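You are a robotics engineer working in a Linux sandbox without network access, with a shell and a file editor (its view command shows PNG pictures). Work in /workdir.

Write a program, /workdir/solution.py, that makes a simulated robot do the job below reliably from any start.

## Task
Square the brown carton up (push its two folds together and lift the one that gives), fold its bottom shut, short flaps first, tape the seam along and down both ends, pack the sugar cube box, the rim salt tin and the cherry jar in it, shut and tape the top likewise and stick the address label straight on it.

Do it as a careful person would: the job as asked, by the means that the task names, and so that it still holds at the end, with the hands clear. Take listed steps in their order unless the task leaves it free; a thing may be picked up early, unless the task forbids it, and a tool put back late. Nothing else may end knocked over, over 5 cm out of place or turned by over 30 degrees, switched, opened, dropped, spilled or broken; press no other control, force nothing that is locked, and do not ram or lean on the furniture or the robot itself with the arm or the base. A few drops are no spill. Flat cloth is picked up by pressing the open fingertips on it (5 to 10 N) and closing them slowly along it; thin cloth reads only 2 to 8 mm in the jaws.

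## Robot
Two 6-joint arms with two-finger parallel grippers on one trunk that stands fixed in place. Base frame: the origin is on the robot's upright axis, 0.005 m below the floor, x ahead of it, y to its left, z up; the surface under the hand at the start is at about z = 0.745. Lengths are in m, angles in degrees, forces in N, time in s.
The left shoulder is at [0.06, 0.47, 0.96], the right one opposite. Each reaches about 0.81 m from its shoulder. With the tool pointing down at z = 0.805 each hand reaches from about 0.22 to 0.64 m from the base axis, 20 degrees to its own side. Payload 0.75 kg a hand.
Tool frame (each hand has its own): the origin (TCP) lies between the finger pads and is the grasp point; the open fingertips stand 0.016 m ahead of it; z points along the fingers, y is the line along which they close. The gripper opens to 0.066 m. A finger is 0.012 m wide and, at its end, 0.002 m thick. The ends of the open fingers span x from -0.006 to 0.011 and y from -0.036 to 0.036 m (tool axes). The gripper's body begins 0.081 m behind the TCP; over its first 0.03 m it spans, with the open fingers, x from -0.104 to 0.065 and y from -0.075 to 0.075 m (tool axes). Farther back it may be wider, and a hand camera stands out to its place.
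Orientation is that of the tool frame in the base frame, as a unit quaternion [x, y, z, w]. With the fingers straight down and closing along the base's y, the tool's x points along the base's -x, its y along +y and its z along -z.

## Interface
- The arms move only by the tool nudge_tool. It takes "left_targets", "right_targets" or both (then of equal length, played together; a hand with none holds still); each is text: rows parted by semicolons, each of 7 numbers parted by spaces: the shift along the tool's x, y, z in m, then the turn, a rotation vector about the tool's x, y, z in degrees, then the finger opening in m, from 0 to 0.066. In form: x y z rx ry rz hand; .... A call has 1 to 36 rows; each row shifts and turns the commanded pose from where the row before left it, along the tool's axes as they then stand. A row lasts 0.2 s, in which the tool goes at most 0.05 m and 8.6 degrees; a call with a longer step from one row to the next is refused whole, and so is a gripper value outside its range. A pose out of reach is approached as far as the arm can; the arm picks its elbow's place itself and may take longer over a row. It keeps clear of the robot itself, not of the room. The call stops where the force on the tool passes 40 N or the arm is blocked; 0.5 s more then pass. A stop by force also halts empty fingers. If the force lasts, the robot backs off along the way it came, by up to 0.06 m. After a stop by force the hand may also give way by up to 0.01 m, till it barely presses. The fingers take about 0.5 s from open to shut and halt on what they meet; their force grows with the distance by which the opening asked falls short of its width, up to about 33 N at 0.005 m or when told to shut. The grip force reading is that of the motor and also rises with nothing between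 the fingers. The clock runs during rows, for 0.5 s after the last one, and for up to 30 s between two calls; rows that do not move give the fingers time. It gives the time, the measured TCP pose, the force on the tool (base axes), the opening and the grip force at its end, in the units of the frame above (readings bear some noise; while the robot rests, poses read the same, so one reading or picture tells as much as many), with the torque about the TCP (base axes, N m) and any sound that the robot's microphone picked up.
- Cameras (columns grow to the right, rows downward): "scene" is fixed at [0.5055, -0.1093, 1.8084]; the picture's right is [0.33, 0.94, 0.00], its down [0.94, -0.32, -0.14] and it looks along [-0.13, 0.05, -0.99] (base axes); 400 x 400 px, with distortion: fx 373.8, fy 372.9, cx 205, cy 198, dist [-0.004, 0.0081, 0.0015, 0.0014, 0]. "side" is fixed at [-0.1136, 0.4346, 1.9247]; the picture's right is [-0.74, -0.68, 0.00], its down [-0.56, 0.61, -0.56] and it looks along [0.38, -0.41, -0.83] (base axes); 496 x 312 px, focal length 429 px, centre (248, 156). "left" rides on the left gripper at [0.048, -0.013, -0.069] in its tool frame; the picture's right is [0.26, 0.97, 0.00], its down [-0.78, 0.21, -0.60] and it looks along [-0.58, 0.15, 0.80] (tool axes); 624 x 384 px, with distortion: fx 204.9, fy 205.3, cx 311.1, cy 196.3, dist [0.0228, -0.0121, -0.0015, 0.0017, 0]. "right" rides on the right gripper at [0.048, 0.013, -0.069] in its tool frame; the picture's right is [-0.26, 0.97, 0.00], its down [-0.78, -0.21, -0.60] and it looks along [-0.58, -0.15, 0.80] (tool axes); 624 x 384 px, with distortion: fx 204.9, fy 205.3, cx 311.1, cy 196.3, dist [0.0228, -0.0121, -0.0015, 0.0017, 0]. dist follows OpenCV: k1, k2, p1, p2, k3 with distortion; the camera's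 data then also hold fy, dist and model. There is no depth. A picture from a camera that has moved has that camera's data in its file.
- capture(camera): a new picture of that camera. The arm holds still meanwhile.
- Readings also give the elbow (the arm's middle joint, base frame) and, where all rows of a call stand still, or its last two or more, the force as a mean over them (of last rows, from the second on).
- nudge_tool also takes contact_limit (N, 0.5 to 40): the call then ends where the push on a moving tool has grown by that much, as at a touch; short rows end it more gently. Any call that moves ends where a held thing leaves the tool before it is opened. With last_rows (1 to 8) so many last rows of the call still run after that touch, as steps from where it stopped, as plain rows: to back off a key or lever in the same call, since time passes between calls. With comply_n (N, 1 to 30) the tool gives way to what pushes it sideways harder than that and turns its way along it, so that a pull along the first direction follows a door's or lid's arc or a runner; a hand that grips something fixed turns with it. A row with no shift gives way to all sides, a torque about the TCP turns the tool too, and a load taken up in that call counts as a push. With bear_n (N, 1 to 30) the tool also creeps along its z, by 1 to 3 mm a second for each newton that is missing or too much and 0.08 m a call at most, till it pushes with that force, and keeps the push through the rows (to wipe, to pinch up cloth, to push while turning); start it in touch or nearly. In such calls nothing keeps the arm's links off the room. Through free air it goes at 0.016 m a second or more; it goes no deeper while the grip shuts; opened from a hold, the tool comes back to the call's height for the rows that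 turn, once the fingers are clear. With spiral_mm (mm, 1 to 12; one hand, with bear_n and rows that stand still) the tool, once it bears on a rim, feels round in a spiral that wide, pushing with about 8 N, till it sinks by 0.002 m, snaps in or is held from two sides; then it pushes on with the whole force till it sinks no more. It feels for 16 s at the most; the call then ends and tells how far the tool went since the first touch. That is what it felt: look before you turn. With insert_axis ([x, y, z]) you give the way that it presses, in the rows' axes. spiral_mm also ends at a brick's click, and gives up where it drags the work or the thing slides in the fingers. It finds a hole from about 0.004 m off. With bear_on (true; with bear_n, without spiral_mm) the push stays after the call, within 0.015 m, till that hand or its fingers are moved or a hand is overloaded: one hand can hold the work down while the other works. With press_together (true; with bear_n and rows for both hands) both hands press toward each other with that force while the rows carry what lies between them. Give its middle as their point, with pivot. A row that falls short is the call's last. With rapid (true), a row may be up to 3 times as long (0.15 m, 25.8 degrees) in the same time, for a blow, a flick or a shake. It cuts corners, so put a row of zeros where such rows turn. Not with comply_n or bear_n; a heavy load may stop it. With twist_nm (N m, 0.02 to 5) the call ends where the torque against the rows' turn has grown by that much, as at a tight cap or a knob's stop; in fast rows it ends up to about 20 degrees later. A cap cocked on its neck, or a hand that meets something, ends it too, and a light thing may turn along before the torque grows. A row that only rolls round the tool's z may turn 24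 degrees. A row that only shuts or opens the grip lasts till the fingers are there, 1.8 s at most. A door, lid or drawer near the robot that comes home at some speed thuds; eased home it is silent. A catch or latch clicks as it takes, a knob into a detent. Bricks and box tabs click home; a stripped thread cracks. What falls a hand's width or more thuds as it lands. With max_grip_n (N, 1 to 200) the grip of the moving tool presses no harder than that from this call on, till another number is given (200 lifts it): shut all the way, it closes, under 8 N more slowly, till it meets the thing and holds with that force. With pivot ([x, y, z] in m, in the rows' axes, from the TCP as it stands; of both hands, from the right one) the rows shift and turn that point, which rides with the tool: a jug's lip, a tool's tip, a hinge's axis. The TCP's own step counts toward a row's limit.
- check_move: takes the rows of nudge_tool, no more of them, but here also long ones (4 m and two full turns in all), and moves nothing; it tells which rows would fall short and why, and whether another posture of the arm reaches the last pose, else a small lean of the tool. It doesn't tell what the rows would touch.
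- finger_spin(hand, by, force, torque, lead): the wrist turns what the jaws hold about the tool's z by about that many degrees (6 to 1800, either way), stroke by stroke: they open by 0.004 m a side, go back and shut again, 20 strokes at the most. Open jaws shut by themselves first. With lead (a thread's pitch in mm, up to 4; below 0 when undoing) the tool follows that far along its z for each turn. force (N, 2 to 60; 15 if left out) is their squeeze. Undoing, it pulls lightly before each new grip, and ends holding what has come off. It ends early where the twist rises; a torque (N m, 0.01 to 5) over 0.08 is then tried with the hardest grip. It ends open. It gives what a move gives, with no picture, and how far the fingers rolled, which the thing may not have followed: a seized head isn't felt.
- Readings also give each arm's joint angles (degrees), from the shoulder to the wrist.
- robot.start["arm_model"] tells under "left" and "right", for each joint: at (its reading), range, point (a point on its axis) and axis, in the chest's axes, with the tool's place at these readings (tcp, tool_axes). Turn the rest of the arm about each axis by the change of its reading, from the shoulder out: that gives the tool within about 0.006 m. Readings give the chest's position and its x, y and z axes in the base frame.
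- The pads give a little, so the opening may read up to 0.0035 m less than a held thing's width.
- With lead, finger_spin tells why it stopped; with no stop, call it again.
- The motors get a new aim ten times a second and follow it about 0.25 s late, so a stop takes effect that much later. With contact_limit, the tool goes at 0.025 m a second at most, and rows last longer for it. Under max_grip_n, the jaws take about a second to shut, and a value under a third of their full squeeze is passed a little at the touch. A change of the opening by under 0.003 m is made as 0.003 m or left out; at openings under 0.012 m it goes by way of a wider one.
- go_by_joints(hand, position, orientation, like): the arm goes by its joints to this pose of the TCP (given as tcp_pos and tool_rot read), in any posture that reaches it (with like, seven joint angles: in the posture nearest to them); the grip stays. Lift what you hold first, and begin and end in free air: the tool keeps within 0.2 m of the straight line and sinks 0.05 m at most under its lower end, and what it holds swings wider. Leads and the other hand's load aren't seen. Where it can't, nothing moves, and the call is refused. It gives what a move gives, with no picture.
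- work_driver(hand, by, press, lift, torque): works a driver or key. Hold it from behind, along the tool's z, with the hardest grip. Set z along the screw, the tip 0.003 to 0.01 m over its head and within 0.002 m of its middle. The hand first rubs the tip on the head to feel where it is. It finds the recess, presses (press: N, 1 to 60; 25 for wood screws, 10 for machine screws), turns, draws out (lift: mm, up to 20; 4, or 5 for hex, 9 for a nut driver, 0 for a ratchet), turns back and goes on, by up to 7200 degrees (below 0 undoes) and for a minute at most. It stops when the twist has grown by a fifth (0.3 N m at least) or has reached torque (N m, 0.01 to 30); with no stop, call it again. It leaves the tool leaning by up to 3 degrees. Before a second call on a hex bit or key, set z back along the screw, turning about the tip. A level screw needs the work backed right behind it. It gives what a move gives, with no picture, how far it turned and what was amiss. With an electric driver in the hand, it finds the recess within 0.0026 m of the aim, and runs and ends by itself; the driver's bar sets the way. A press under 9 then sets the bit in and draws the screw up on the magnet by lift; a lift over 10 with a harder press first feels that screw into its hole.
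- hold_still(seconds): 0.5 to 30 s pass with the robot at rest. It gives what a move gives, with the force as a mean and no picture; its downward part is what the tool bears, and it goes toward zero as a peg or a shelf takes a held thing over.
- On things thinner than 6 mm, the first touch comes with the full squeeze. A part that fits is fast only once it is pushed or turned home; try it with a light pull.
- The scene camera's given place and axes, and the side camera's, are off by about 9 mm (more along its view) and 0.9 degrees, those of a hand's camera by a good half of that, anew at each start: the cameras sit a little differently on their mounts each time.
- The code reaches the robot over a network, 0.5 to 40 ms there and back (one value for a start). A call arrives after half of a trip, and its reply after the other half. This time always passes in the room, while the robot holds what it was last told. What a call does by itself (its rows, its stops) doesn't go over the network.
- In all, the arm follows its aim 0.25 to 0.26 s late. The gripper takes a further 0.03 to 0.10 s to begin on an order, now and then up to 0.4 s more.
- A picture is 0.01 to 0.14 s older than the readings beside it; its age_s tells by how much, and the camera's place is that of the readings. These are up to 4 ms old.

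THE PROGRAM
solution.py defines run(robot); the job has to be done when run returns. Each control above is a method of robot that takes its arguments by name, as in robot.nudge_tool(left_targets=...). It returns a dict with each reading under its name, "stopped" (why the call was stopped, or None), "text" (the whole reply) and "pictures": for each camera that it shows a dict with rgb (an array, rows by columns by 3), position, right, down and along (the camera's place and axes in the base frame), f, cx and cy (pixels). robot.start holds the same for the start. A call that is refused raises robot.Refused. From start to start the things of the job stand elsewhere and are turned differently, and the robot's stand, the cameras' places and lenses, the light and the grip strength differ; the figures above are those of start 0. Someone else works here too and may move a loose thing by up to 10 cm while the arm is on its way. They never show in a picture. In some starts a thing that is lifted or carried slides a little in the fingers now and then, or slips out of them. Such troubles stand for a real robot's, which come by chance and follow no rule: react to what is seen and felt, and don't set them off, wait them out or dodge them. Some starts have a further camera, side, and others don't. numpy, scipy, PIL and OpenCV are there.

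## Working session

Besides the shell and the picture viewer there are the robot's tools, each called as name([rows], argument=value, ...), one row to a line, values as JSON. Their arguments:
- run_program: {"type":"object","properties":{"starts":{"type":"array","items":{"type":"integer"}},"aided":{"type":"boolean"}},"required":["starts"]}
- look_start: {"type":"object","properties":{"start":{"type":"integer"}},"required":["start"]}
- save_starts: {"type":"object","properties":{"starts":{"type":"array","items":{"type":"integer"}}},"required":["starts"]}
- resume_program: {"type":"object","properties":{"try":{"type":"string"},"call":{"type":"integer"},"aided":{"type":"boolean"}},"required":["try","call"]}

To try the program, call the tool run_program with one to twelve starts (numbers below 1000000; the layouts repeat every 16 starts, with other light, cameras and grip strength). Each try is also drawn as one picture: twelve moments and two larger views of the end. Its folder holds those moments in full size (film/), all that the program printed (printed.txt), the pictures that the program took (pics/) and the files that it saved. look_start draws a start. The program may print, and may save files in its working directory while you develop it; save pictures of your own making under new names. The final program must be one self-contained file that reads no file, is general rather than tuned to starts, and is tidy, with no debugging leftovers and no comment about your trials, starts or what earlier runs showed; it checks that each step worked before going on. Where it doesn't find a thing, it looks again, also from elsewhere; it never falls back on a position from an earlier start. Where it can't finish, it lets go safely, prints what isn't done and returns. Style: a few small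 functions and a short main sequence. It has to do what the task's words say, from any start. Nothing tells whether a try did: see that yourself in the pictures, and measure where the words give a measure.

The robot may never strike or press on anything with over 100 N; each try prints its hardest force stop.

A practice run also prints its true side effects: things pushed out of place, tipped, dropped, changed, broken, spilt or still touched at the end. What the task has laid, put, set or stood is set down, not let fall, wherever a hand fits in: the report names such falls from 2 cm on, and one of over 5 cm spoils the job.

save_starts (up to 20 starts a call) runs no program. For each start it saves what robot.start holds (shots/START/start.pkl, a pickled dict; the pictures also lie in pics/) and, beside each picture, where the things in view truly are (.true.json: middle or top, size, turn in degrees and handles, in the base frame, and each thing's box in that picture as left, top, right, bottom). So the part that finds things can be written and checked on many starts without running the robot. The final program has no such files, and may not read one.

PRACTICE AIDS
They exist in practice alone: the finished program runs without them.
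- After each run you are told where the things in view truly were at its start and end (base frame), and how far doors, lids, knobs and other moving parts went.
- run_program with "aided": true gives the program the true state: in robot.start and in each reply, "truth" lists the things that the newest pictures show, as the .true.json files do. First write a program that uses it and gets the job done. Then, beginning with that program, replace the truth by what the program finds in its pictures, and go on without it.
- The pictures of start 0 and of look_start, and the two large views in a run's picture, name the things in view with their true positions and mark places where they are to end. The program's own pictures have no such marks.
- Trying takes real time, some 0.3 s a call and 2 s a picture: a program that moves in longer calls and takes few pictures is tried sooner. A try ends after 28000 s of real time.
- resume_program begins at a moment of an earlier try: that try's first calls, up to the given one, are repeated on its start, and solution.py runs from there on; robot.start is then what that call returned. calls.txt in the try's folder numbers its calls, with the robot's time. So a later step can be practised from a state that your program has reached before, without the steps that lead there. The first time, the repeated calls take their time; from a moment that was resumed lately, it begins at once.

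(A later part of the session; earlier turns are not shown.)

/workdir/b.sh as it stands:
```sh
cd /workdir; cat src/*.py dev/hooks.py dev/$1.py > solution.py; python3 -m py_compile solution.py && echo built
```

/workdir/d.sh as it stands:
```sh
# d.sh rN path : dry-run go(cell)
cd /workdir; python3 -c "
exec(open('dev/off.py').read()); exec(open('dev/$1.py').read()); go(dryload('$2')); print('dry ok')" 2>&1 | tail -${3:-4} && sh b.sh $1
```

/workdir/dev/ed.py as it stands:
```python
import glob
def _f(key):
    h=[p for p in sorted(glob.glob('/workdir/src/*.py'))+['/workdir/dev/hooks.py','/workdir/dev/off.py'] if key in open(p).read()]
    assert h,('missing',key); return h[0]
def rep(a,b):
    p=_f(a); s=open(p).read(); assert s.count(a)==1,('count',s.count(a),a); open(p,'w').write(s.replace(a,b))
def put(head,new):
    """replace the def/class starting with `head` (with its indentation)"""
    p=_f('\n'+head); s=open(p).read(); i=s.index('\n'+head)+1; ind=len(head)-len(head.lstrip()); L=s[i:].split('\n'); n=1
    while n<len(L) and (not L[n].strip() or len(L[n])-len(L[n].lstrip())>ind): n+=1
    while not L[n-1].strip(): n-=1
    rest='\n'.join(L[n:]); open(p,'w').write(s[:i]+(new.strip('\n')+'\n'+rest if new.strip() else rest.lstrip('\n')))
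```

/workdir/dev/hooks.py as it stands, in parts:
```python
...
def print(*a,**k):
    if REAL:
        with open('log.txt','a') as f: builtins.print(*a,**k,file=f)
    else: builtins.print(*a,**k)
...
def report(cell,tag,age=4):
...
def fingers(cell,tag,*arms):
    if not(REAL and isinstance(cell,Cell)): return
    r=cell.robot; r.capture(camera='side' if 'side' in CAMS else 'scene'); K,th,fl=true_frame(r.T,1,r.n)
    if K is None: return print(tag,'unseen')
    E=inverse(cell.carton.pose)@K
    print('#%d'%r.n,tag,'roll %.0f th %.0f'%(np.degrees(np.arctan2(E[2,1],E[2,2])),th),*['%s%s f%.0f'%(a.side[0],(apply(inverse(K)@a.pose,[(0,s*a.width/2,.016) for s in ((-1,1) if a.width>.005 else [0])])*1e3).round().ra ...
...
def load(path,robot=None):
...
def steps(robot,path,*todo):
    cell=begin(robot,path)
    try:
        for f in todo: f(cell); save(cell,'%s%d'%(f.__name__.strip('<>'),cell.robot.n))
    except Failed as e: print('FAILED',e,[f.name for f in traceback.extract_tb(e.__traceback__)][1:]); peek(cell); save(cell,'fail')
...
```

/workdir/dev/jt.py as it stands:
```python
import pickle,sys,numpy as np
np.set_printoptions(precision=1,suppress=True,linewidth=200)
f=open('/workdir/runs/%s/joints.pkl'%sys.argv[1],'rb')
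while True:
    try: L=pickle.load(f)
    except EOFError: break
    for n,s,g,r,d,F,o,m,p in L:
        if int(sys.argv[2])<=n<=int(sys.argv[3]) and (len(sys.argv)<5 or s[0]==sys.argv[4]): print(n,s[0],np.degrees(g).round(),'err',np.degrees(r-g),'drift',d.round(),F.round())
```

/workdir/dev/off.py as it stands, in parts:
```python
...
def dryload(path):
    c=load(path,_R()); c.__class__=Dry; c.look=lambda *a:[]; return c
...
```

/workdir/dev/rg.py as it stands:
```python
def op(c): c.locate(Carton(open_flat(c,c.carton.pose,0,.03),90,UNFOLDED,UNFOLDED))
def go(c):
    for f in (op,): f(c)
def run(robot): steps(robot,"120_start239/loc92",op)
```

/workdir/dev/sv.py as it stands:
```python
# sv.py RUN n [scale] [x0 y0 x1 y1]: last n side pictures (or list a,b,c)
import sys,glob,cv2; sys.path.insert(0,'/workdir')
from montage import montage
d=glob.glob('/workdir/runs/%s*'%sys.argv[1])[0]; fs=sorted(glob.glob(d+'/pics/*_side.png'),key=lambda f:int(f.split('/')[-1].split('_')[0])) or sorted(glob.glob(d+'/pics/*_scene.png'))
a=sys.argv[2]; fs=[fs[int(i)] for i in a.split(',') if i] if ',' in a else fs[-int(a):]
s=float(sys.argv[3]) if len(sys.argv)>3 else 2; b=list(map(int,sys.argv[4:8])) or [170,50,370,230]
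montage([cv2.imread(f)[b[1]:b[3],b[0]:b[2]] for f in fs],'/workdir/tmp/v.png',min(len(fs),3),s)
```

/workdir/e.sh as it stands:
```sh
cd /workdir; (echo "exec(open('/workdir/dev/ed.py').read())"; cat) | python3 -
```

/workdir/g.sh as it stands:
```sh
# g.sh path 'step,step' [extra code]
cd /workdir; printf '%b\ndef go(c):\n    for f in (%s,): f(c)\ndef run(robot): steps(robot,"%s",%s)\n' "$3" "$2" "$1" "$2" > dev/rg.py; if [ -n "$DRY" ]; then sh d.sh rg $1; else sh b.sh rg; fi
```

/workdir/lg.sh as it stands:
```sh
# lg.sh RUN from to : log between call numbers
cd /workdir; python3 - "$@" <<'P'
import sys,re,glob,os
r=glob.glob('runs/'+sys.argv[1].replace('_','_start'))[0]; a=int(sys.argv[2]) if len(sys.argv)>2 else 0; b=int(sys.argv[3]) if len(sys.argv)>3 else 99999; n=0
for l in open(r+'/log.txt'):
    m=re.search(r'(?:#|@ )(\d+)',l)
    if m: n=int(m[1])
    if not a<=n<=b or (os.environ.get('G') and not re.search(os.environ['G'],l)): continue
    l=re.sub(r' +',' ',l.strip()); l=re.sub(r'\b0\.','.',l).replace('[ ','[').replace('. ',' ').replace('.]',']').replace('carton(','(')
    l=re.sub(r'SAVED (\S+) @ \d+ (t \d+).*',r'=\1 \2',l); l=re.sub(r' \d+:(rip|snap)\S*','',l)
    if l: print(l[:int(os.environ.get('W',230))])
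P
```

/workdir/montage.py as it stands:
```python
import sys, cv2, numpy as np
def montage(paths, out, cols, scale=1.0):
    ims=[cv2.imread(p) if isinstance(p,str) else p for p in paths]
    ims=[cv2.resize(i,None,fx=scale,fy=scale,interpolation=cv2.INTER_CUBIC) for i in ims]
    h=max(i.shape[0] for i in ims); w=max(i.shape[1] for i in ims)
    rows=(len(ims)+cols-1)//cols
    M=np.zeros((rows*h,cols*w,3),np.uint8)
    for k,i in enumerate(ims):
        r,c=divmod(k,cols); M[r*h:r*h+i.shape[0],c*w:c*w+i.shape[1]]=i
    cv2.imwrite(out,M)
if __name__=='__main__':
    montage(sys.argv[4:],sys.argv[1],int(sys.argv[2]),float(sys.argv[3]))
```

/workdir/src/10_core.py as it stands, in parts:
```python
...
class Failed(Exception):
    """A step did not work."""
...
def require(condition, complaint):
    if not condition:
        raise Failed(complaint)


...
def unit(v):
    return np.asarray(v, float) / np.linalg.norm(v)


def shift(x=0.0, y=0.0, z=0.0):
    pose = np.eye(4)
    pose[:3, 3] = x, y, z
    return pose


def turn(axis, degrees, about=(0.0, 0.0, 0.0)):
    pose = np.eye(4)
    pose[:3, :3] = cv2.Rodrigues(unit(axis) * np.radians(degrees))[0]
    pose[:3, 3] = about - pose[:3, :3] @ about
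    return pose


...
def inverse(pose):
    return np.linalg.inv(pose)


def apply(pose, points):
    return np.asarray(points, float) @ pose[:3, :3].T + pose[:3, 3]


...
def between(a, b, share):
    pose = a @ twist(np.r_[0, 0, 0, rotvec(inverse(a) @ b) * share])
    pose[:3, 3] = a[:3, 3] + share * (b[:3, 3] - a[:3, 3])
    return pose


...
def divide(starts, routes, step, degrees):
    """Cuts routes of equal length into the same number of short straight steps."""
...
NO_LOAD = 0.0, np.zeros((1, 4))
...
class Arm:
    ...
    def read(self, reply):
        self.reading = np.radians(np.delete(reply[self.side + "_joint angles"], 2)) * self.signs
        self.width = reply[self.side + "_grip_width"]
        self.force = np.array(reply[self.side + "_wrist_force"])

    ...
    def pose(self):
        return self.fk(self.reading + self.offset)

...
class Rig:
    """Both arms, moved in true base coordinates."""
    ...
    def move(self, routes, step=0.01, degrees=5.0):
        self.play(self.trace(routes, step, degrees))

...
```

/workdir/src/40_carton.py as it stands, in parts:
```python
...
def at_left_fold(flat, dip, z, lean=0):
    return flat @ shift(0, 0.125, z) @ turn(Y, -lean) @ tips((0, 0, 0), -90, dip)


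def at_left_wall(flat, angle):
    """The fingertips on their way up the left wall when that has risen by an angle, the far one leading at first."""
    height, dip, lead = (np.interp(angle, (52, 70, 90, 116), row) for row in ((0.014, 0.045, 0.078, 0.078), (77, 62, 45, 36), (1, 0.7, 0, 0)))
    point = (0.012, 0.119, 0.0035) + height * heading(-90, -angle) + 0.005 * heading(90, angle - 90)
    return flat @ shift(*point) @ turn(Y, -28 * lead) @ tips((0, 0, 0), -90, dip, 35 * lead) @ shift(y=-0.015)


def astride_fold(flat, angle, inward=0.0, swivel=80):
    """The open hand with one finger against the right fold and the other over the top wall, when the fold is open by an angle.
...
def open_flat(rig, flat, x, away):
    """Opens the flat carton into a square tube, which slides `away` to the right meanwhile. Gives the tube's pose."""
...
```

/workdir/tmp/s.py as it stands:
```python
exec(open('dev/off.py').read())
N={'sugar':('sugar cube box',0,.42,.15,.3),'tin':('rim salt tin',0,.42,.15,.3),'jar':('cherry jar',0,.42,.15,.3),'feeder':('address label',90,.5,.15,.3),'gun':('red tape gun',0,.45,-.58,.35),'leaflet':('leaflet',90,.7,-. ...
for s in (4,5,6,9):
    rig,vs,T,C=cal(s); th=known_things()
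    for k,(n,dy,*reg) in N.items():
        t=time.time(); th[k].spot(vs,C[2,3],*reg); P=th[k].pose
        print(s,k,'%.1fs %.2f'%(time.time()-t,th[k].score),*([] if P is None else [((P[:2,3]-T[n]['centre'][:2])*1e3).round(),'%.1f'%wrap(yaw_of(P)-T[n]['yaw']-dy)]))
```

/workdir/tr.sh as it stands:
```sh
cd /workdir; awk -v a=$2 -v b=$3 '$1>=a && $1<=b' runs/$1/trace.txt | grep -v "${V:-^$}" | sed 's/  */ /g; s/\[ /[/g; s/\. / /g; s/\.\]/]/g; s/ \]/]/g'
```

```bash
cd /workdir && W=170 sh lg.sh 120_231 160 200; sh tr.sh 120_start231 168 190; python3 dev/jt.py 120_start231 168 186 r; echo; W=170 sh lg.sh 120_229 655 668;  python3 dev/jt.py 120_start229 655 668 r; echo; W=170 sh lg.sh 116_20 100 120; python3 dev/jt.py 116_start20 108 116 r; echo;  python3 dev/jt.py 120_start239 112 135 r; grep -n "^12[0-9]" runs/120_start239/calls.txt | cut -c1-700 | head -3
```

```text
touch l .4 touch r 1.7 #174 nudge_tool stopped in row 5 (right hand): the force on the tool passed its limit at 40 N (the readings are from after the stop); the commanded
#177 nudge_tool stopped in row 10 (right hand): the force on the tool passed its limit at 40 N (the readings are from after the stop); the commanded pose is now the measu
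#180 nudge_tool stopped in row 31 (right hand): the force on the tool passed its limit at 40 N (the readings are from after the stop); the commanded pose is now the measu
#195 LOC (.369 -.178 6) moved (-.010 .003 1) skew 0 hits [274] err [5 - 1] yaw .1 th 2 fl 0 ? 0 0 | 0 ? 0 0
168 feel l[301 -22 753] e[0 0 -0] f[7 -14 5] w31.1 r[267 -408 760] e[0.8 -1.5 -1.9] f[-11 -3 5] w66.0
169 feel l[301 -22 753] e[0 0 -0] f[8 -14 6] w31.1 r[269 -405 760] e[1.8 -1 -1.8] f[-8 -3 5] w66.0
170 feel l[301 -22 753] e[0 0 0] f[7 -14 6] w30.9 r[268 -404 760] e[1.3 -1.9 -1.8] f[-10 -4 6] w66.0
171 feel l[301 -22 753] e[0 0 -0] f[7 -15 7] w30.9 r[268 -402 759] e[0.8 -1.6 -2.8] f[-8 -4 6] w66.0
172 feel l[301 -22 753] e[0 0 0] f[7 -14 6] w30.9 r[268 -402 759] e[1 -3.2 -2.8] f[-10 -9 8] w66.0
173 feel l[301 -22 753] e[0 0 0] f[7 -14 6] w30.9 r[268 -401 759] e[1 -5.1 -2.9] f[-11 -11 10] w66.0
185 slide_flat l[404 -49 756] e[-0 0.3 2.6] f[5 -6 3] w30.4 r[437 -430 760] e[-0.1 -1.7 -2.2] f[-15 -2 5] w66.0
186 slide_flat r[440 -450 765] e[1.6 0.2 -0.8] f[-4 1 -9] w66.0
187 rise l[397 -39 1164] e[-0.6 1.8 3.7] f[6 -8 0] w30.4 r[420 -452 1160] e[-3 -3.8 0.2] f[2 0 -5] w66.0
188 rise l[397 -39 1164] e[-0.8 1.6 3.7] f[5 -6 -2] w66.0 r[420 -452 1161] e[-3.2 -3.2 1.3] f[5 0 -2] w66.0
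189 swing l[283 16 1161] e[-1.6 3.4 0.8] f[7 -12 5] w66.0
190 swing r[218 -327 1159] e[-1.6 -1.8 -0.6] f[5 6 8] w66.0
168 r [  7.  11. 152.  36.  18. -28.] err [-0.5  0.6 -0.1  1.1 -0.3 -1.2] drift [ 1.  1. -1.  1. -1.  1.] [-11.  -3.   5.]
169 r [  7.  11. 152.  36.  18. -28.] err [-0.4  0.7 -0.3  0.8 -0.2 -0.9] drift [ 1.  1. -1.  1. -1.  1.] [-8. -3.  5.]
170 r [  8.  11. 152.  36.  18. -27.] err [-0.6  0.6 -0.2  0.7 -0.1 -0.9] drift [ 1.  1. -1.  1. -1.  1.] [-10.  -4.   6.]
171 r [  9.  11. 151.  37.  18. -27.] err [-0.5  0.9 -0.2  0.9 -0.3 -1.2] drift [ 1.  1. -1.  1. -1.  1.] [-8. -4.  6.]
172 r [  9.  11. 151.  37.  18. -26.] err [-0.8  0.8 -0.1  0.8 -0.4 -1.2] drift [ 1.  1. -1.  1. -1.  1.] [-10.  -9.   8.]
173 r [ 10.  11. 151.  37.  18. -26.] err [-1.3  0.8 -0.   0.7 -0.5 -1.4] drift [ 1.  1. -1.  1. -1.  1.] [-11. -11.  10.]
185 r [  1.  29. 113.  17.  39. -23.] err [-0.2  0.4 -0.1 -0.  -0.  -0.4] drift [-1.  1. -1. -1.  1. -1.] [-15.  -2.   5.]
186 r [ -2.  28. 113.  16.  41. -25.] err [-0.   0.3 -0.3  0.1 -0.  -0.3] drift [-1. -1. -1. -1.  1. -1.] [-4.  1. -9.]

#659 gun believed [2 - 13] -21.3 true [- 1 10] in -.6 out -21.9 w 21.7
plan run_tape 0s room 11 [(.397 -.200 -52) 118 0]
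#660 nudge_tool stopped in row 4 (right hand): the force on the tool passed its limit at 40 N (the readings are from after the stop); the commanded pose is now the measur
#664 nudge_tool stopped in row 5 (right hand): the force on the tool passed its limit at 40 N (the readings are from after the stop); the commanded pose is now the measur
655 r [-28.  58.  58.  37.  52.  96.] err [-0.   0.1 -0.3  0.5 -0.  -0.3] drift [-1. -1.  1.  1. -1. -1.] [ 25. -14.  -2.]
656 r [-27.  50.  56.  32.  60. 103.] err [ 0.   0.8 -0.7  0.1  0.2  0.1] drift [ 1. -1. -1. -1.  1.  1.] [ -2.   0. -14.]

?open_flat 0s [(.368 -.176 4) 0 .03] room 13; touch l 1.0 touch r -.1#106 reach r[2 -9 3] err [2 19 ] yaw 1.0 th 2 fl 0 ? 0 0 | 0 ? 0 0
#108 reach r[4 -7 4] err [3 22 ] yaw -.0 th 29 fl 0 0 0 0 | 0 ? 0 0
#110 open_f l[8 3 1] r[3 -5 2] err [-4 17 ] yaw 1.0 th 48 fl 0 0 0 0 | 0 ? 0 0
#112 nudge_tool stopped in row 7 (right hand): the force on the tool passed its limit at 40 N (the readings are from after the stop); the commanded pose is now the measur
#116 open_f l[2 2 -3] r[3 -2 ] err [-5 -12 ] yaw 1.0 th 113 fl 0 0 0 0 | 0 ? 0 0
#120 bend_p l[2 2 -3] err [-5 -13 ] yaw 1.0 th 114 fl 0 0 0 0 | 0 ? 0 0
109 r [ 12.   4. 121.  14.  51.  14.] err [-0.6 -0.3 -0.2 -0.5 -0.  -0.5] drift [ 1. -1. -1.  1.  1. -1.] [ 2. -6. -6.]
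115 r [ 33.   9. 109.  15.  55.  22.] err [-0.4  0.2 -0.3 -0.2  0.  -0.4] drift [ 1.  1. -1. -1. -1.  1.] [-12. -11.  -1.]

112 r [ -0.  17. 136.   2.  16.  83.] err [-0.3  0.1  0.1  0.4  0.1 -0.9] drift [ 1.  0. -1. -1.  1.  1.] [-8. -1.  2.]
113 r [  4.  17. 136.  -2.  16.  90.] err [-1.1  0.2  0.1  0.3  0.1 -2.1] drift [ 1.  1. -1. -1.  1.  1.] [-12.  -9.   4.]
115 r [  7.   4. 132.   5.  33.  70.] err [-1.  -0.2 -0.  -1.1  0.2 -1.1] drift [ 1. -1. -1.  1.  1. -1.] [ -2. -10. -10.]
118 r [  8.   4. 132.   4.  33.  71.] err [-1.1 -0.2  0.1 -0.2 -0.  -1.6] drift [ 1. -1. -1.  1.  1. -1.] [ -2.  -8. -10.]
120 r [ 12.   1. 126.  13.  48.  23.] err [-0.3 -0.2 -0.3 -0.4  0.3 -0. ] drift [ 1. -1. -1.  1.  1. -1.] [ 3. -2. -7.]
134 r [ 26.   5. 111.  16.  54.  24.] err [-0.1  0.   0.   0.   0.2  0. ] drift [0. 0. 0. 0. 0. 0.] [-5. -3. -3.]
120:120 181.7 s nudge_tool
121:121 181.7 s capture
122:122 189.4 s nudge_tool
```

```bash
cd /workdir && sed -n 118,136p runs/120_start239/calls.txt; W=200 sh lg.sh 120_239 92 330 | head -60; cat > dev/rx.py <<'E'
_send=Rig.send
def send(s,paths,gently=False,**o):
    fr=[x for x in traceback.extract_stack() if x.name=='open_flat']
    n=max(map(len,paths.values()))
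    if isinstance(s,Cell) and fr and n>25 and len(paths)==2 and s.right.pose[2,3]>.87 and s.left.pose[2,3]<.8:
        print('n',n)
        for i,j in zip([0,12,*range(20,n,4)],[12,*range(20,n+4,4)]):
            ok=_send(s,{a:p[i:j] for a,p in paths.items()},gently,**o)
            print(j,*['%s e%s f%s'%(a.side[0],((a.pose-a.aim)[:3,3]*1e3).round(),a.force.round()) for a in s.arms],np.degrees(s.right.reading).round())
            fingers(s,'',*s.arms); report(s,'',1)
            if not ok: raise Failed('x')
        return True
    return _send(s,paths,gently,**o)
Rig.send=send
def op(c): open_flat(c,c.carton.pose,0,.03)
def run(robot): steps(robot,"120_start239/loc92",op)
E
sh e.sh <<'E'
rep("c=cell.carton; cell.views=[]; cell.daring=0","c=cell.carton; cell.views=[]; cell.daring=0\n    for a in cell.arms:\n        if not a.load[0]: a.load=NO_LOAD")
E
sh b.sh rx
```

```text
118 177.1 s nudge_tool
119 177.1 s capture
120 181.7 s nudge_tool
121 181.7 s capture
122 189.4 s nudge_tool
123 190.7 s nudge_tool
124 191.4 s go_by_joints
125 192.2 s go_by_joints
126 193.7 s nudge_tool
127 194.4 s go_by_joints
128 195.2 s go_by_joints
129 197.1 s nudge_tool
130 197.9 s go_by_joints
131 198.6 s go_by_joints
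132 200.7 s nudge_tool
133 201.4 s go_by_joints
134 202.2 s go_by_joints
135 202.2 s capture
136 203.3 s nudge_tool
touch l -1.8 touch r -.9#92 LOC (.385 -.176 -6) moved (.005 .004 -1) skew 0 hits [268] err [1 -2 -4] yaw -.6 th 2 fl 0 ? 0 0 | 0 ? ? 0
?open_flat 0s [(.385 -.176 -6) 0 .03] room 10; touch l .2 touch r .9#114 reach r[- -6 -1] err [-1 16 -4] yaw -.6 th 2 fl 0 ? 0 0 | 0 ? 0 0
#116 reach r[2 -7 1] err [1 24 12] yaw -.6 th 10 fl 0 0 0 0 | 0 ? 0 0
#119 reach r[1 -7 ] err [1 24 3] yaw -.6 th 20 fl 0 0 0 0 | 0 ? 0 0
#121 open_f l[7 7 2] r[2 -2 2] err [-7 15 -3] yaw .4 th 46 fl 0 0 0 0 | 0 ? 0 0
#123 nudge_tool stopped in row 4 (right hand): the force on the tool passed its limit at 40 N (the readings are from after the stop); the commanded pose is now the measured one
#126 nudge_tool stopped in row 6 (right hand): the force on the tool passed its limit at 40 N (the readings are from after the stop); the commanded pose is now the measured one
#129 nudge_tool stopped in row 8 (right hand): the force on the tool passed its limit at 40 N (the readings are from after the stop); the commanded pose is now the measured one
#132 nudge_tool stopped in row 8 (right hand): the force on the tool passed its limit at 40 N (the readings are from after the stop); the commanded pose is now the measured one
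FAILED a move was cut short ['square_up', 'open_flat', 'move', 'move', 'play', 'play']
#135 err [7 59 6] yaw .4 th 68 fl 0 0 0 0 | 0 ? 0 0
=fail135 t 202
#152 LOC (.397 -.108 -8) moved (.004 .069 -1) skew 0 hits [155] err [1 -3 -4] yaw -1.5 th 16 fl 0 0 0 0 | 0 0 0 0
#161 LOC (.397 -.109 -7) moved (.000 -.001 0) skew 0 hits [150] err [ -2 -4] yaw -1.8 th 16 fl 0 0 0 0 | 0 0 ? 0
?open_flat 0s no; ?open_the_carton 6s no; plan open_the_carton 0s room 15 [(.380 -.180 5) .06]
?open_the_carton 0s no; plan move_it_away 0s room 15 [(.369 -.601 -6)]
plan remove 0s room 15 [shove_gun gun(.399 -.571 -6) (.369 -.601 -6) 0]
spot gun .80 (.401 -.571 -5) [6 4] 1
?open_the_carton 0s [(.380 -.180 5) .06] room 15; ?open_the_carton 0s no;
FAILED there is no room to open the carton ['square_up', 'lay_out', 'make_room', 'choose', 'choose', 'rehearse']
#176 err [ -2 -4] yaw -1.8 th 16 fl ? 0 ? 0 | ? 0 ? 0
=fail176 t 270
#193 LOC (.397 -.109 -7) moved (.001 .000 -0) skew 0 hits [148] err [- -2 -4] yaw -1.7 th 16 fl 0 0 0 0 | 0 0 ? 0
#202 LOC (.397 -.109 -7) moved (.000 -.000 -0) skew 0 hits [147] err [- -2 -4] yaw -1.6 th 16 fl 0 0 0 0 | 0 ? ? 0
?open_flat 0s no; ?open_the_carton 7s no; plan open_the_carton 0s room 15 [(.380 -.180 5) .06]
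?open_the_carton 0s [(.380 -.180 5) .06] room 15; ?open_the_carton 0s [(.380 -.180 5) .06] room 15; ?open_the_carton 0s no; plan move_it_away 9s room -2 [(.508 .041 0)]
plan remove 1s room -4 [move_good tin(.508 -.019 0) (.508 .041 40) 1 0 62]
spot tin .75 (.517 .033 0) [-4 5]
spot tin .59 (.516 .032 0) [-5 4]
FAILED the rim salt tin has been moved ['square_up', 'lay_out', 'make_room', 'move_away', 'perform', 'remove', 'h', 'move_good', 'reach_good', 'confirm']
#217 err [- -2 -4] yaw -1.6 th 16 fl 0 0 0 0 | 0 ? 0 0
=fail217 t 362
#234 LOC (.397 -.109 -7) moved (-.001 -.000 0) skew 0 hits [148] err [ -2 -4] yaw -1.8 th 16 fl 0 0 0 0 | 0 ? ? 0
#243 LOC (.397 -.108 -7) moved (-.000 .000 -0) skew 0 hits [146] err [1 -3 -4] yaw -1.5 th 16 fl 0 0 0 0 | 0 ? ? 0
?open_flat 0s no; ?open_the_carton 0s [(.380 -.180 5) .06] room 15; plan slide_flat 0s room 14 [(.397 -.108 -7) (.380 -.180 5) .009 0 98 0]
touch l -1.9 touch r -.5#285 LOC (.377 -.178 5) moved (-.003 .002 -0) skew 0 hits [260] err [  -4] yaw -.6 th 3 fl 0 0 0 0 | 0 ? ? 0
?open_flat 0s [(.377 -.178 5) 0 .03] room 14; touch l 1.5 touch r .7#309 reach r[- -10 1] err [-1 11 -4] yaw -.6 th 3 fl 0 ? 0 0 | 0 ? 0 0
#311 reach r[3 -5 3] err [-1 12 -4] yaw -.6 th 31 fl 0 0 0 0 | 0 ? 0 0
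#313 open_f l[1 2 2] r[1 - 1] err [-11 11 -4] yaw .4 th 49 fl 0 0 0 0 | 0 ? 0 0
#315 nudge_tool stopped in row 3 (right hand): the force on the tool passed its limit at 40 N (the readings are from after the stop); the commanded pose is now the measured one
#318 nudge_tool stopped in row 6 (right hand): the force on the tool passed its limit at 40 N (the readings are from after the stop); the commanded pose is now the measured one
#321 nudge_tool stopped in row 8 (right hand): the force on the tool passed its limit at 40 N (the readings are from after the stop); the commanded pose is now the measured one
#324 nudge_tool stopped in row 5 (left hand): the force on the tool passed its limit at 40 N (the readings are from after the stop); the commanded pose is now the measured one
FAILED a move was cut short ['square_up', 'open_flat', 'move', 'move', 'play', 'play']
#327 err [5 54 10] yaw .4 th 60 fl 0 0 0 0 | 0 ? 0 0
=fail327 t 501
built
```

resume_program(try="120_start239", call=92, aided=true)

```text
start 239: the program ran to its end; ended at 195 s after 45 calls; force stops 1, the hardest at 40 N; side effects: gift carton right is still touched; gift carton back is still touched; gift carton left is still touched; picture: runs/123_start239/film.png
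truly, at the start (base frame, m): brown carton middle [0.339, -0.169, 0.743], turned -97.0 degrees; sugar cube box middle [0.498, 0.117, 0.758], turned 112.0 degrees; brown carton inside top [0.289, -0.163, 0.83], turned -97.0 degrees; rim salt tin middle [0.511, -0.024, 0.758], turned -62.0 degrees; cherry jar middle [0.355, 0.08, 0.771], turned 146.0 degrees; address label middle [0.602, 0.111, 0.816], turned -109.0 degrees; brown carton left wall middle [0.343, -0.134, 0.75], turned to 2.0 degrees (shut 90.0, open 0.0); brown carton left top flap middle [0.437, -0.145, 0.75], turned to 0.0 degrees (shut 90.0, open 0.0); brown carton front top flap middle [0.437, -0.181, 0.743], turned to 0.0 degrees (shut 90.0, open 0.0); brown carton back wall middle [0.318, -0.337, 0.753], turned to 178.0 degrees (shut 90.0, open 0.0); brown carton left bottom flap middle [0.249, -0.122, 0.75], turned to 0.0 degrees (shut 90.0, open 0.0); brown carton front bottom flap middle [0.241, -0.157, 0.743], turned to 0.0 degrees (shut 90.0, open 0.0); brown carton back top flap middle [0.416, -0.349, 0.753], turned to 0.0 degrees (shut 90.0, open 0.0); brown carton back bottom flap middle [0.22, -0.325, 0.753], turned to 0.0 degrees (shut 90.0, open 0.0); label feeder middle [0.626, 0.103, 0.779], turned -109.0 degrees
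truly, at the end (base frame, m): brown carton middle [0.392, -0.143, 0.754], turned -95.0 degrees; sugar cube box middle [0.498, 0.117, 0.758], turned 112.0 degrees; brown carton inside top [0.343, -0.131, 0.84], turned -95.0 degrees; rim salt tin middle [0.514, -0.004, 0.758], turned -54.0 degrees; cherry jar middle [0.355, 0.08, 0.771], turned 146.0 degrees; address label middle [0.602, 0.111, 0.816], turned -109.0 degrees; brown carton left wall middle [0.401, -0.032, 0.829], turned to 78.3 degrees (shut 90.0, open 0.0); brown carton left top flap middle [0.496, -0.04, 0.829], turned to 0.7 degrees (shut 90.0, open 0.0); brown carton right wall middle [0.381, -0.274, 0.85], turned to 78.3 degrees (shut 90.0, open 0.0); brown carton back wall middle [0.39, -0.162, 0.926], turned to 101.7 degrees (shut 90.0, open 0.0); brown carton left bottom flap middle [0.307, -0.024, 0.829], turned to 0.0 degrees (shut 90.0, open 0.0); brown carton right top flap middle [0.475, -0.282, 0.85], turned to -0.0 degrees (shut 90.0, open 0.0); brown carton back top flap middle [0.489, -0.17, 0.926], turned to 0.4 degrees (shut 90.0, open 0.0); brown carton right bottom flap middle [0.286, -0.266, 0.85], turned to -0.0 degrees (shut 90.0, open 0.0); brown carton back bottom flap middle [0.292, -0.154, 0.926], turned to 0.0 degrees (shut 90.0, open 0.0); brown carton front top flap middle [0.49, -0.152, 0.754], turned to 0.0 degrees (shut 90.0, open 0.0)
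truly, parts that move: brown carton left wall turns from 90 (shut) to 0 (open) degrees: 2 at the start, 2 to 78.4 on the way, 78.3 at the end; brown carton left top flap turns from 90 (shut) to 0 (open) degrees: 0 at the start, 0 to 0.7 on the way, 0.7 at the end; brown carton front top flap turns from 90 (shut) to 0 (open) degrees: 0 at the start, 0 to 0 on the way, 0 at the end; brown carton back wall turns from 90 (shut) to 0 (open) degrees: 178 at the start, 101.6 to 178 on the way, 101.7 at the end; brown carton left bottom flap turns from 90 (shut) to 0 (open) degrees: 0 at the start, 0 to 0 on the way, 0 at the end; brown carton front bottom flap turns from 90 (shut) to 0 (open) degrees: 0 at the start, 0 to 0 on the way, 0 at the end; brown carton back top flap turns from 90 (shut) to 0 (open) degrees: 0 at the start, 0 to 0.4 on the way, 0.4 at the end; brown carton back bottom flap turns from 90 (shut) to 0 (open) degrees: 0 at the start, 0 to 0 on the way, 0 at the end
```

```bash
cd /workdir && W=200 sh lg.sh 123_239; python3 dev/sv.py 123_start239 12 1.0
```

```text
touch l -.6 touch r .5#115 reach r[- -6 -2] err [-1 16 -4] yaw -.6 th 2 fl 0 ? 0 0 | 0 ? 0 0
#117 reach r[2 -8 1] err [ 22 10] yaw -.6 th 13 fl 0 0 0 0 | 0 ? 0 0
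#120 reach r[2 -6 -] err [1 23 1] yaw -.6 th 23 fl 0 0 0 0 | 0 ? 0 0
#122 open_f l[8 7 2] r[1 -4 -] err [-8 16 -3] yaw .4 th 46 fl 0 0 0 0 | 0 ? 0 0
n 43
12 l e[6 5 -] f[10 -14 -5] r e[1 -4 -] f[-1 -5 -10] [12 - 124 13 52 15]
#124 roll 90 th 46 l[-188 -56 -8 -171 -42 -29] f18 r[177 55 -8 114 72 -15] f11 lag 10
#124 err [-10 14 1] yaw .4 th 46 fl 0 0 0 0 | 0 ? 0 0
20 l e[4 3 -2] f[- 2 -8] r e[- -3 -1] f[-2 -4 -8] [15 -1 121 18 56 11]
#126 roll 90 th 61 l[-156 -42 -1 -145 -29 -25] f8 r[153 59 -9 91 82 -9] f9 lag 7
#126 err [-9 5 4] yaw .4 th 61 fl 0 0 0 0 | 0 ? 0 0
24 l e[4 1 1] f[-1 2 -6] r e[1 -4 ] f[-12 -10 3] [17 -1 120 20 56 12]
#128 roll 90 th 63 l[-144 -26 1 -136 -16 -26] f7 r[147 56 -10 87 83 -10] f16 lag 5
#128 err [-9 7 7] yaw .4 th 63 fl 0 0 0 0 | 0 ? 0 0
28 l e[7 3 3] f[-2 5 -4] r e[2 -7 -] f[-13 -12 1] [18  118 19 56 14]
#130 roll 90 th 66 l[-134 -11 2 -130 -5 -27] f7 r[145 57 -10 84 84 -10] f18 lag 10
#130 err [-8 12 7] yaw .4 th 66 fl 0 0 0 0 | 0 ? 0 0
32 l e[9 7 -1] f[13 -7 -5] r e[6 -10 2] f[-9 -16 6] [21 1 116 18 56 17]
#132 roll 90 th 69 l[-128 -1 5 -128 -1 -25] f16 r[141 58 -9 81 86 -10] f19 lag 17
#132 err [-3 20 8] yaw .4 th 69 fl 0 0 0 0 | 0 ? 0 0
36 l e[14 13 -3] f[15 - -4] r e[9 -15 8] f[-15 -27 14] [24 3 113 18 55 20]
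#134 roll 90 th 74 l[-129 -9 2 -129 -8 -28] f16 r[137 61 -10 76 88 -10] f34 lag 29
#134 err [- 28 7] yaw .4 th 74 fl 0 0 0 0 | 0 ? 0 0
#135 nudge_tool stopped in row 4 (right hand): the force on the tool passed its limit at 40 N (the readings are from after the stop); the commanded pose is now the measured one
40 l e[17 16 -4] f[-7 8 1] r e[12 -21 19] f[8 3 3] [26 4 112 17 54 22]
#136 roll 90 th 78 l[-130 -15 2 -130 -14 -28] f11 r[133 63 -9 73 89 -9] f9 lag 40
#136 err [3 34 7] yaw 1.4 th 78 fl 0 0 0 0 | 0 ? 0 0
FAILED x ['op', 'open_flat', 'move', 'move', 'play', 'play', 'send']
#137 err [3 34 7] yaw 1.4 th 78 fl 0 0 0 0 | 0 ? 0 0
=fail t 195
```

View /workdir/runs/123_start239/film.png

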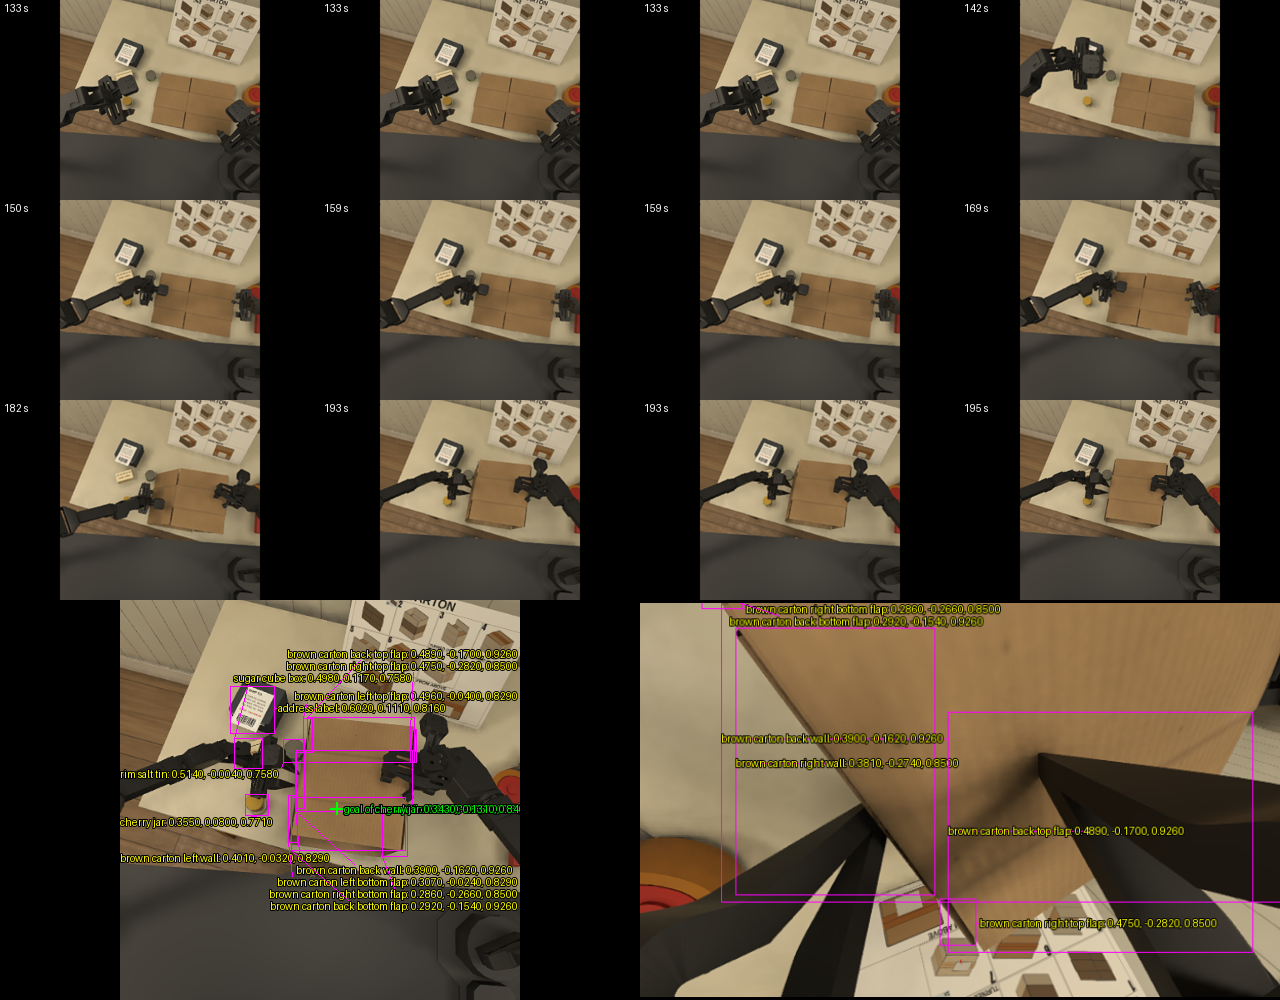

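```bash
cd /workdir && for D in runs/116_* runs/117_* runs/120_*; do echo -n "${D##*start}: "; grep -o "reach r.*th [0-9]*\|open_f.*th [0-9]*\|bend_p.*th [0-9]*" $D/log.txt | sed 's/  */ /g; s/\[ /[/g; s/\. / /g; s/\.\]/]/g; s/reach.*th//; s/yaw [-0-9.]* //; s/open_f//; s/bend_p.*err \[[-0-9]* \([-0-9]*\) [-0-9]*\]/ b\1/' | head -9 | tr '\n' ' ' | cut -c1-190; echo; done
cat > tmp/q.py <<'E'
exec(open('/workdir/dev/off.py').read())
c=dryload('120_start239/loc92'); flat=c.carton.pose@shift(y=.009); end=flat@shift(y=-.03)
st=[(between(flat,end,(a-52)/64),a) for a in range(52,117,8)]
s0=[flat@turn(Y,-28,(-0.015,0,0))@at_left_fold(np.eye(4),77,0),astride_fold(flat,50,.0085)]
for i in range(1,len(st)+1):
    print(st[i-1][1],len(divide(s0,[[at_left_wall(*s) for s in st[:i]],[astride_fold(*s) for s in st[:i]]],.007,3.5)[0]),(apply(inverse(flat)@astride_fold(*st[i-1]),[(0,-.033,.016),(0,.033,.016)])*1e3).round()[:,1:].ravel())
E
python3 tmp/q.py
```

```text
0: lat 0s [(0.403 -0.181 1) 0 0.06] room 15; touch l 0.3 touch r -0.5#156  2  14  29  l[11 5 2] r[2 -1 2] err [-5 12 2] th 49  l[3 2 -5] r[3 -1 1] err [-4 -48 2] th 113  b-49 th 114  b-49 th 13

20: lat 0s [(0.368 -0.176 4) 0 0.03] room 13; touch l 1.0 touch r -0.1#106  2  29  l[8 3 1] r[3 -5 2] err [-4 17 0] th 48  l[2 2 -3] r[3 -2 0] err [-5 -12 0] th 113  b-13 th 114  b-14 th 135  b-

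23: lat 0s [(0.356 -0.182 9) 0 0.12] room 12; touch l -1.1 touch r 0.2#149  2  31  l[3 4 2] r[1 -4 2] err [-5 13 -1] th 48  l[2 5 -5] r[1 -1 0] err [-3 -100 -1] th 111  b-102 th 113  b-108 th 13

27: lat 1s [(0.362 -0.176 4) 0 0.03] room 8; touch l -2.0 touch r 1.6#109  2  30  l[7 4 3] r[3 -3 3] err [-9 13 -4] th 47  l[1 4 -5] r[4 -1 1] err [-8 -10 -4] th 111  b-11 th 111  b-21 th 135  b

28: lat 0s [(0.364 -0.180 4) 0 0.12] room 12; touch l -0.7 touch r 0.5#106  2  29  l[6 4 2] r[3 -3 2] err [-6 16 -0] th 49  l[3 4 -4] r[3 -3 -0] err [-1 -101 -0] th 113  b-102 th 114  b-102 th 1

29: lat 0s [(0.380 -0.178 5) 0 0.03] room 5; touch l 0.3 touch r 0.1#105  2  29  l[6 4 2] r[2 -5 3] err [-8 17 0] th 48  l[0 2 -4] r[3 -3 0] err [-7 -13 0] th 114  b-15 th 115  b-15 th 135  b-11

3: lat 0s [(0.378 -0.162 22) 0.025 0.03] room 11; touch l -0.3 touch r 1.3#68  2  30  l[3 2 2] r[3 -6 6] err [-7 12 -3] th 49  l[1 3 -4] r[2 -4 1] err [-6 -12 -3] th 112  b-15 th 115  b-17 th 1

33: lat 0s [(0.395 -0.180 6) 0 0.06] room 9; touch l -1.2 touch r 0.3#104  2  29  l[6 3 3] r[2 -4 3] err [-13 12 -2] th 48  l[2 2 -3] r[1 -3 -0] err [-13 -47 -2] th 113  b-48 th 114  b-49 th 135

41: lat 0s [(0.368 -0.208 15) 0 0.12] room 14; touch l -0.9 touch r 0.5#110  3  32  l[3 0 3] r[1 -4 2] err [-5 9 -1] th 50  l[1 2 -3] r[-1 -3 -1] err [-6 -107 -1] th 114  b-110 th 116  b-109 th 

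58: lat 0s [(0.373 -0.203 6) 0 0.06] room 13; touch l -1.3 touch r -0.4#109  2  29  l[6 3 3] r[4 -4 2] err [-1 11 -3] th 48  l[3 2 -4] r[2 -2 -0] err [1 -46 -3] th 113  b-47 th 114  b-47 th 135 

6: lat 0s [(0.357 -0.153 -5) -0.025 0.03] room 10; touch l 1.0 touch r -0.1#108  2  28  l[6 6 2] r[2 -1 2] err [-6 15 3] th 48  l[2 4 -4] r[1 -0 -0] err [-7 -13 3] th 112  b-14 th 114  b-18 th 

7: lat 0s [(0.378 -0.076 -5) -0.025 0.03] room 12; touch l -1.0 touch r 0.4#70  2  28  l[6 5 3] r[1 -2 1] err [-1 14 -0] th 48  l[1 4 -4] r[3 -1 1] err [-6 -11 -0] th 112  b-12 th 113  b-18 th 

209: lat 0s [(0.343 -0.181 3) 0.025 0.09] room 13; touch l 0.4 touch r -0.7#71  2  30  l[7 4 2] r[3 -5 3] err [-12 12 -1] th 48  l[2 3 -4] r[1 -3 1] err [-11 -74 -1] th 112  b-76 th 114  b-80 th 

210: lat 1s [(0.358 -0.156 2) 0 0.12] room 8; touch l -2.3 touch r 1.6#69  2  29  l[8 4 3] r[3 -3 4] err [-14 12 -2] th 48  l[4 5 -4] r[2 -2 1] err [-13 -103 -2] th 112  b-104 th 113  b-111 th 13

213: lat 0s [(0.469 -0.124 2) 0 0.03] room 15; touch l 2.0 touch r 1.4#68  2  2  14  27  l[11 9 2] r[3 -7 1] err [-8 18 -4] th 46  l[2 4 -3] r[4 -4 1] err [-8 -14 -4] th 112  b-17 th 114  b-18 th

216: lat 0s [(0.414 -0.205 3) -0.025 0.03] room 14; touch l -1.0 touch r -0.3#104  2  29  l[8 3 3] r[2 -4 4] err [-5 14 -3] th 49  l[1 2 -5] r[1 -3 -1] err [-8 -15 -3] th 114  b-17 th 115  b-14 t

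217: lat 0s [(0.373 -0.180 5) -0.025 0.12] room 10; touch l 0.8 touch r 0.3#108  2  31  l[5 3 2] r[3 -3 2] err [-8 11 -1] th 49  l[4 3 -5] r[1 -3 -1] err [-7 -106 -1] th 114  b-108 th 115  b-110 

218: lat 0s [(0.377 -0.202 6) 0 0.06] room 15; touch l -0.2 touch r -0.6#108  2  29  l[8 5 1] r[2 -3 2] err [0 13 -2] th 48  l[3 4 -3] r[3 -3 -0] err [2 -44 -2] th 111  b-45 th 113  b-48 th 135  

219: lat 0s [(0.368 -0.171 2) -0.025 0.12] room 10; touch l -1.8 touch r 0.3#108  2  28  l[5 5 2] r[4 -4 3] err [-8 14 -3] th 48  l[4 4 -3] r[4 -2 1] err [-8 -101 -3] th 111  b-103 th 112  b-110 

220: lat 0s [(0.373 -0.195 2) 0 0.12] room 15; touch l -1.4 touch r 0.2#107  2  31  l[8 4 3] r[4 -3 3] err [-9 16 -2] th 49  l[5 4 -4] r[3 -1 -0] err [-21 -101 -2] th 113  b-103 th 114  b-106 th 

222: lat 0s [(0.383 -0.133 13) 0.025 0.09] room 9; touch l 0.1 touch r 1.1#105  2  2  29  l[5 3 3] r[2 -6 3] err [-3 16 -1] th 47  l[2 3 -3] r[3 -3 2] err [-2 -67 -1] th 110  b-68 th 111  b-74 th

223: lat 0s [(0.413 -0.131 12) 0.025 0.06] room 6; touch l -0.7 touch r -3.7#112  2  30  l[7 5 2] r[3 -5 3] err [-8 14 -1] th 47  l[2 6 -3] r[4 -3 5] err [-4 -33 -1] th 108  b-34 th 109  b-48 th 

28: lat 0s [(0.377 -0.196 1) 0 0.12] room 15; touch l -2.2 touch r 0.1#107  2  29  l[7 5 2] r[2 -2 2] err [-7 17 -1] th 49  l[4 4 -3] r[4 -2 1] err [-8 -101 -1] th 113  b-102 th 114  b-101 th 13

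31: lat 0s [(0.398 -0.127 -6) -0.025 0.03] room 12; touch l -1.4 touch r 0.8#69  2  17  l[7 6 3] r[1 -2 2] err [-13 13 0] th 47  l[2 3 -4] r[1 -2 1] err [-14 -13 0] th 111  b-14 th 112  b-23 th 

224: lat 0s [(0.407 -0.182 -1) -0.025 0.03] room 13; touch l -0.1 touch r -0.1#158  2  29  l[7 5 2] r[1 -2 2] err [-8 12 2] th 48  l[0 4 -5] r[2 -1 -0] err [-8 -18 2] th 114  b-20 th 115  b-20 th

225: lat 0s [(0.343 -0.179 3) 0.025 0.06] room 11; touch l -0.1 touch r -0.8#69  2  30  l[7 4 2] r[3 -3 3] err [-14 12 -2] th 48  l[2 4 -5] r[2 -2 0] err [-12 -43 -2] th 112  b-45 th 114  b-50 th

226: lat 1s [(0.361 -0.158 2) 0 0.12] room 10; touch l -1.6 touch r 2.6#68  2  29  l[7 5 2] r[2 -3 3] err [-15 11 -1] th 49  l[5 4 -3] r[3 -2 1] err [-15 -106 -1] th 113  b-108 th 114  b-107 th 1

227: lat 1s [(0.377 -0.160 22) 0.025 0.06] room 12; touch l 0.3 touch r 1.3#69  2  31  l[2 1 3] r[3 -5 5] err [-9 10 -5] th 49  l[-0 4 -5] r[-1 -4 0] err [-10 -43 -5] th 112  b-46 th 115  b-47 th

228: lat 0s [(0.386 -0.170 10) -0.025 0.09] room 11; touch l 0.7 touch r -0.3#105  2  30  l[3 2 1] r[2 -4 2] err [-10 15 1] th 48  l[3 1 -2] r[2 -5 0] err [-8 -73 1] th 113  b-75 th 115  b-77 th 

229: lat 0s [(0.427 -0.181 4) 0 0.06] room 12; touch l -1.5 touch r -0.8#106  2  29  l[10 6 2] r[2 -3 3] err [-14 15 -3] th 48  l[3 3 -6] r[3 -3 -0] err [-15 -43 -3] th 112  b-46 th 114  b-47 th 

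230: lat 0s [(0.356 -0.154 -5) -0.025 0.03] room 8; touch l 1.3 touch r -0.1#110  2  30  l[7 3 2] r[2 -3 1] err [-5 14 2] th 48  l[-0 4 -5] r[3 -0 -1] err [-7 -12 2] th 112  b-13 th 113  b-19 th 

231: lat 0s [(0.369 -0.178 6) 0 0.03] room 15; touch l 1.0 touch r -0.0#217  2  30  l[1 3 2] r[2 -3 1] err [-5 14 1] th 48  l[-1 3 -1] r[3 -2 -0] err [-3 -13 1] th 112  b-15 th 113  b-18 th 135  

232: lat 0s [(0.426 -0.204 5) -0.025 0.03] room 6; touch l -1.3 touch r -0.1#106  2  30  l[9 4 2] r[3 -4 4] err [-7 13 -2] th 49  l[2 4 -6] r[3 -2 0] err [-6 -11 -2] th 112  b-15 th 115  b-17 th 

233: lat 0s [(0.375 -0.181 6) 0 0.06] room 11; touch l 0.6 touch r 0.5#109  2  30  l[6 2 3] r[4 -3 3] err [-6 12 -1] th 49  l[3 2 -2] r[2 -4 2] err [-4 -46 -1] th 113  b-48 th 114  b-47 th 135  b

236: lat 0s [(0.371 -0.193 3) 0 0.12] room 15; touch l -1.5 touch r 0.3#107  2  31  l[8 5 2] r[2 -2 2] err [-13 17 -2] th 49  l[5 5 -4] r[2 -1 -0] err [-21 -101 -2] th 113  b-103 th 115  b-103 th

239: lat 0s [(0.385 -0.176 -6) 0 0.03] room 10; touch l 0.2 touch r 0.9#114  2  10  20  l[7 7 2] r[2 -2 2] err [-7 15 -3] th 46 lat 0s [(0.377 -0.178 5) 0 0.03] room 14; touch l 1.5 touch r 0.7#3

52 11 [-226.  128. -163.  142.]
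60 15 [-210.  141. -146.  158.]
68 18 [-192.  152. -129.  171.]
76 23 [-174.  159. -111.  180.]
84 28 [-155.  163.  -93.  185.]
92 32 [-137.  164.  -74.  185.]
100 35 [-118.  161.  -56.  183.]
108 38 [-101.  156.  -38.  177.]
116 42 [-84. 147. -20. 164.]
```

```bash
cd /workdir && sh e.sh <<'E'
rep('''    stages = [(between(flat, end, (angle - 52) / 64), angle) for angle in range(52, 117, 8)]
    rig.move({left: [at_left_wall(*stage) for stage in stages], right: [astride_fold(*stage) for stage in stages]}, step=0.007, degrees=3.5)
''','''    for angle, lead in zip(range(52, 117, 8), (0, 3, 5, 5, 5, 5, 4, 2, 0)):
        stage = between(flat, end, (angle - 52) / 64)
        goals = {left: at_left_wall(stage, angle), right: astride_fold(stage, angle + lead)}
        rig.move({arm: [shift(*arm.lag[:2]) @ goal] for arm, goal in goals.items()}, step=0.007, degrees=3.5)
''')
rep('''    @property
    def lost_load(self):''','''    @property
    def lag(self):
        return (self.aim - self.pose)[:3, 3]

    @property
    def lost_load(self):''')
rep('''        lag = (arm.aim - arm.pose)[:3, 3]
        require(lag[2] > -0.015, "the fingers have landed on something")
        self.move({arm: [shift(*lag[:2]) @ arm.aim]})''','''        require(arm.lag[2] > -0.015, "the fingers have landed on something")
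        self.move({arm: [shift(*arm.lag[:2]) @ arm.aim]})''')
rep("sum((arm.aim - arm.pose)[:3, 3] @ unit(step) for","sum(arm.lag @ unit(step) for")
rep("-0.009 < (left.pose - left.aim)[2, 3] < 0.012","-0.012 < left.lag[2] < 0.009")
rep("if n in('reach','open_flat',","if n in('reach','open_flat'*(fr.f_locals.get('angle',116) in (76,92,116) or 'ALL' in globals()),")
E
sh g.sh 120_start239/loc92 'op' 'ALL=1\ndef op(c): c.locate(Carton(open_flat(c,c.carton.pose,0,.03),90,UNFOLDED,UNFOLDED))'
```

```text
built
```

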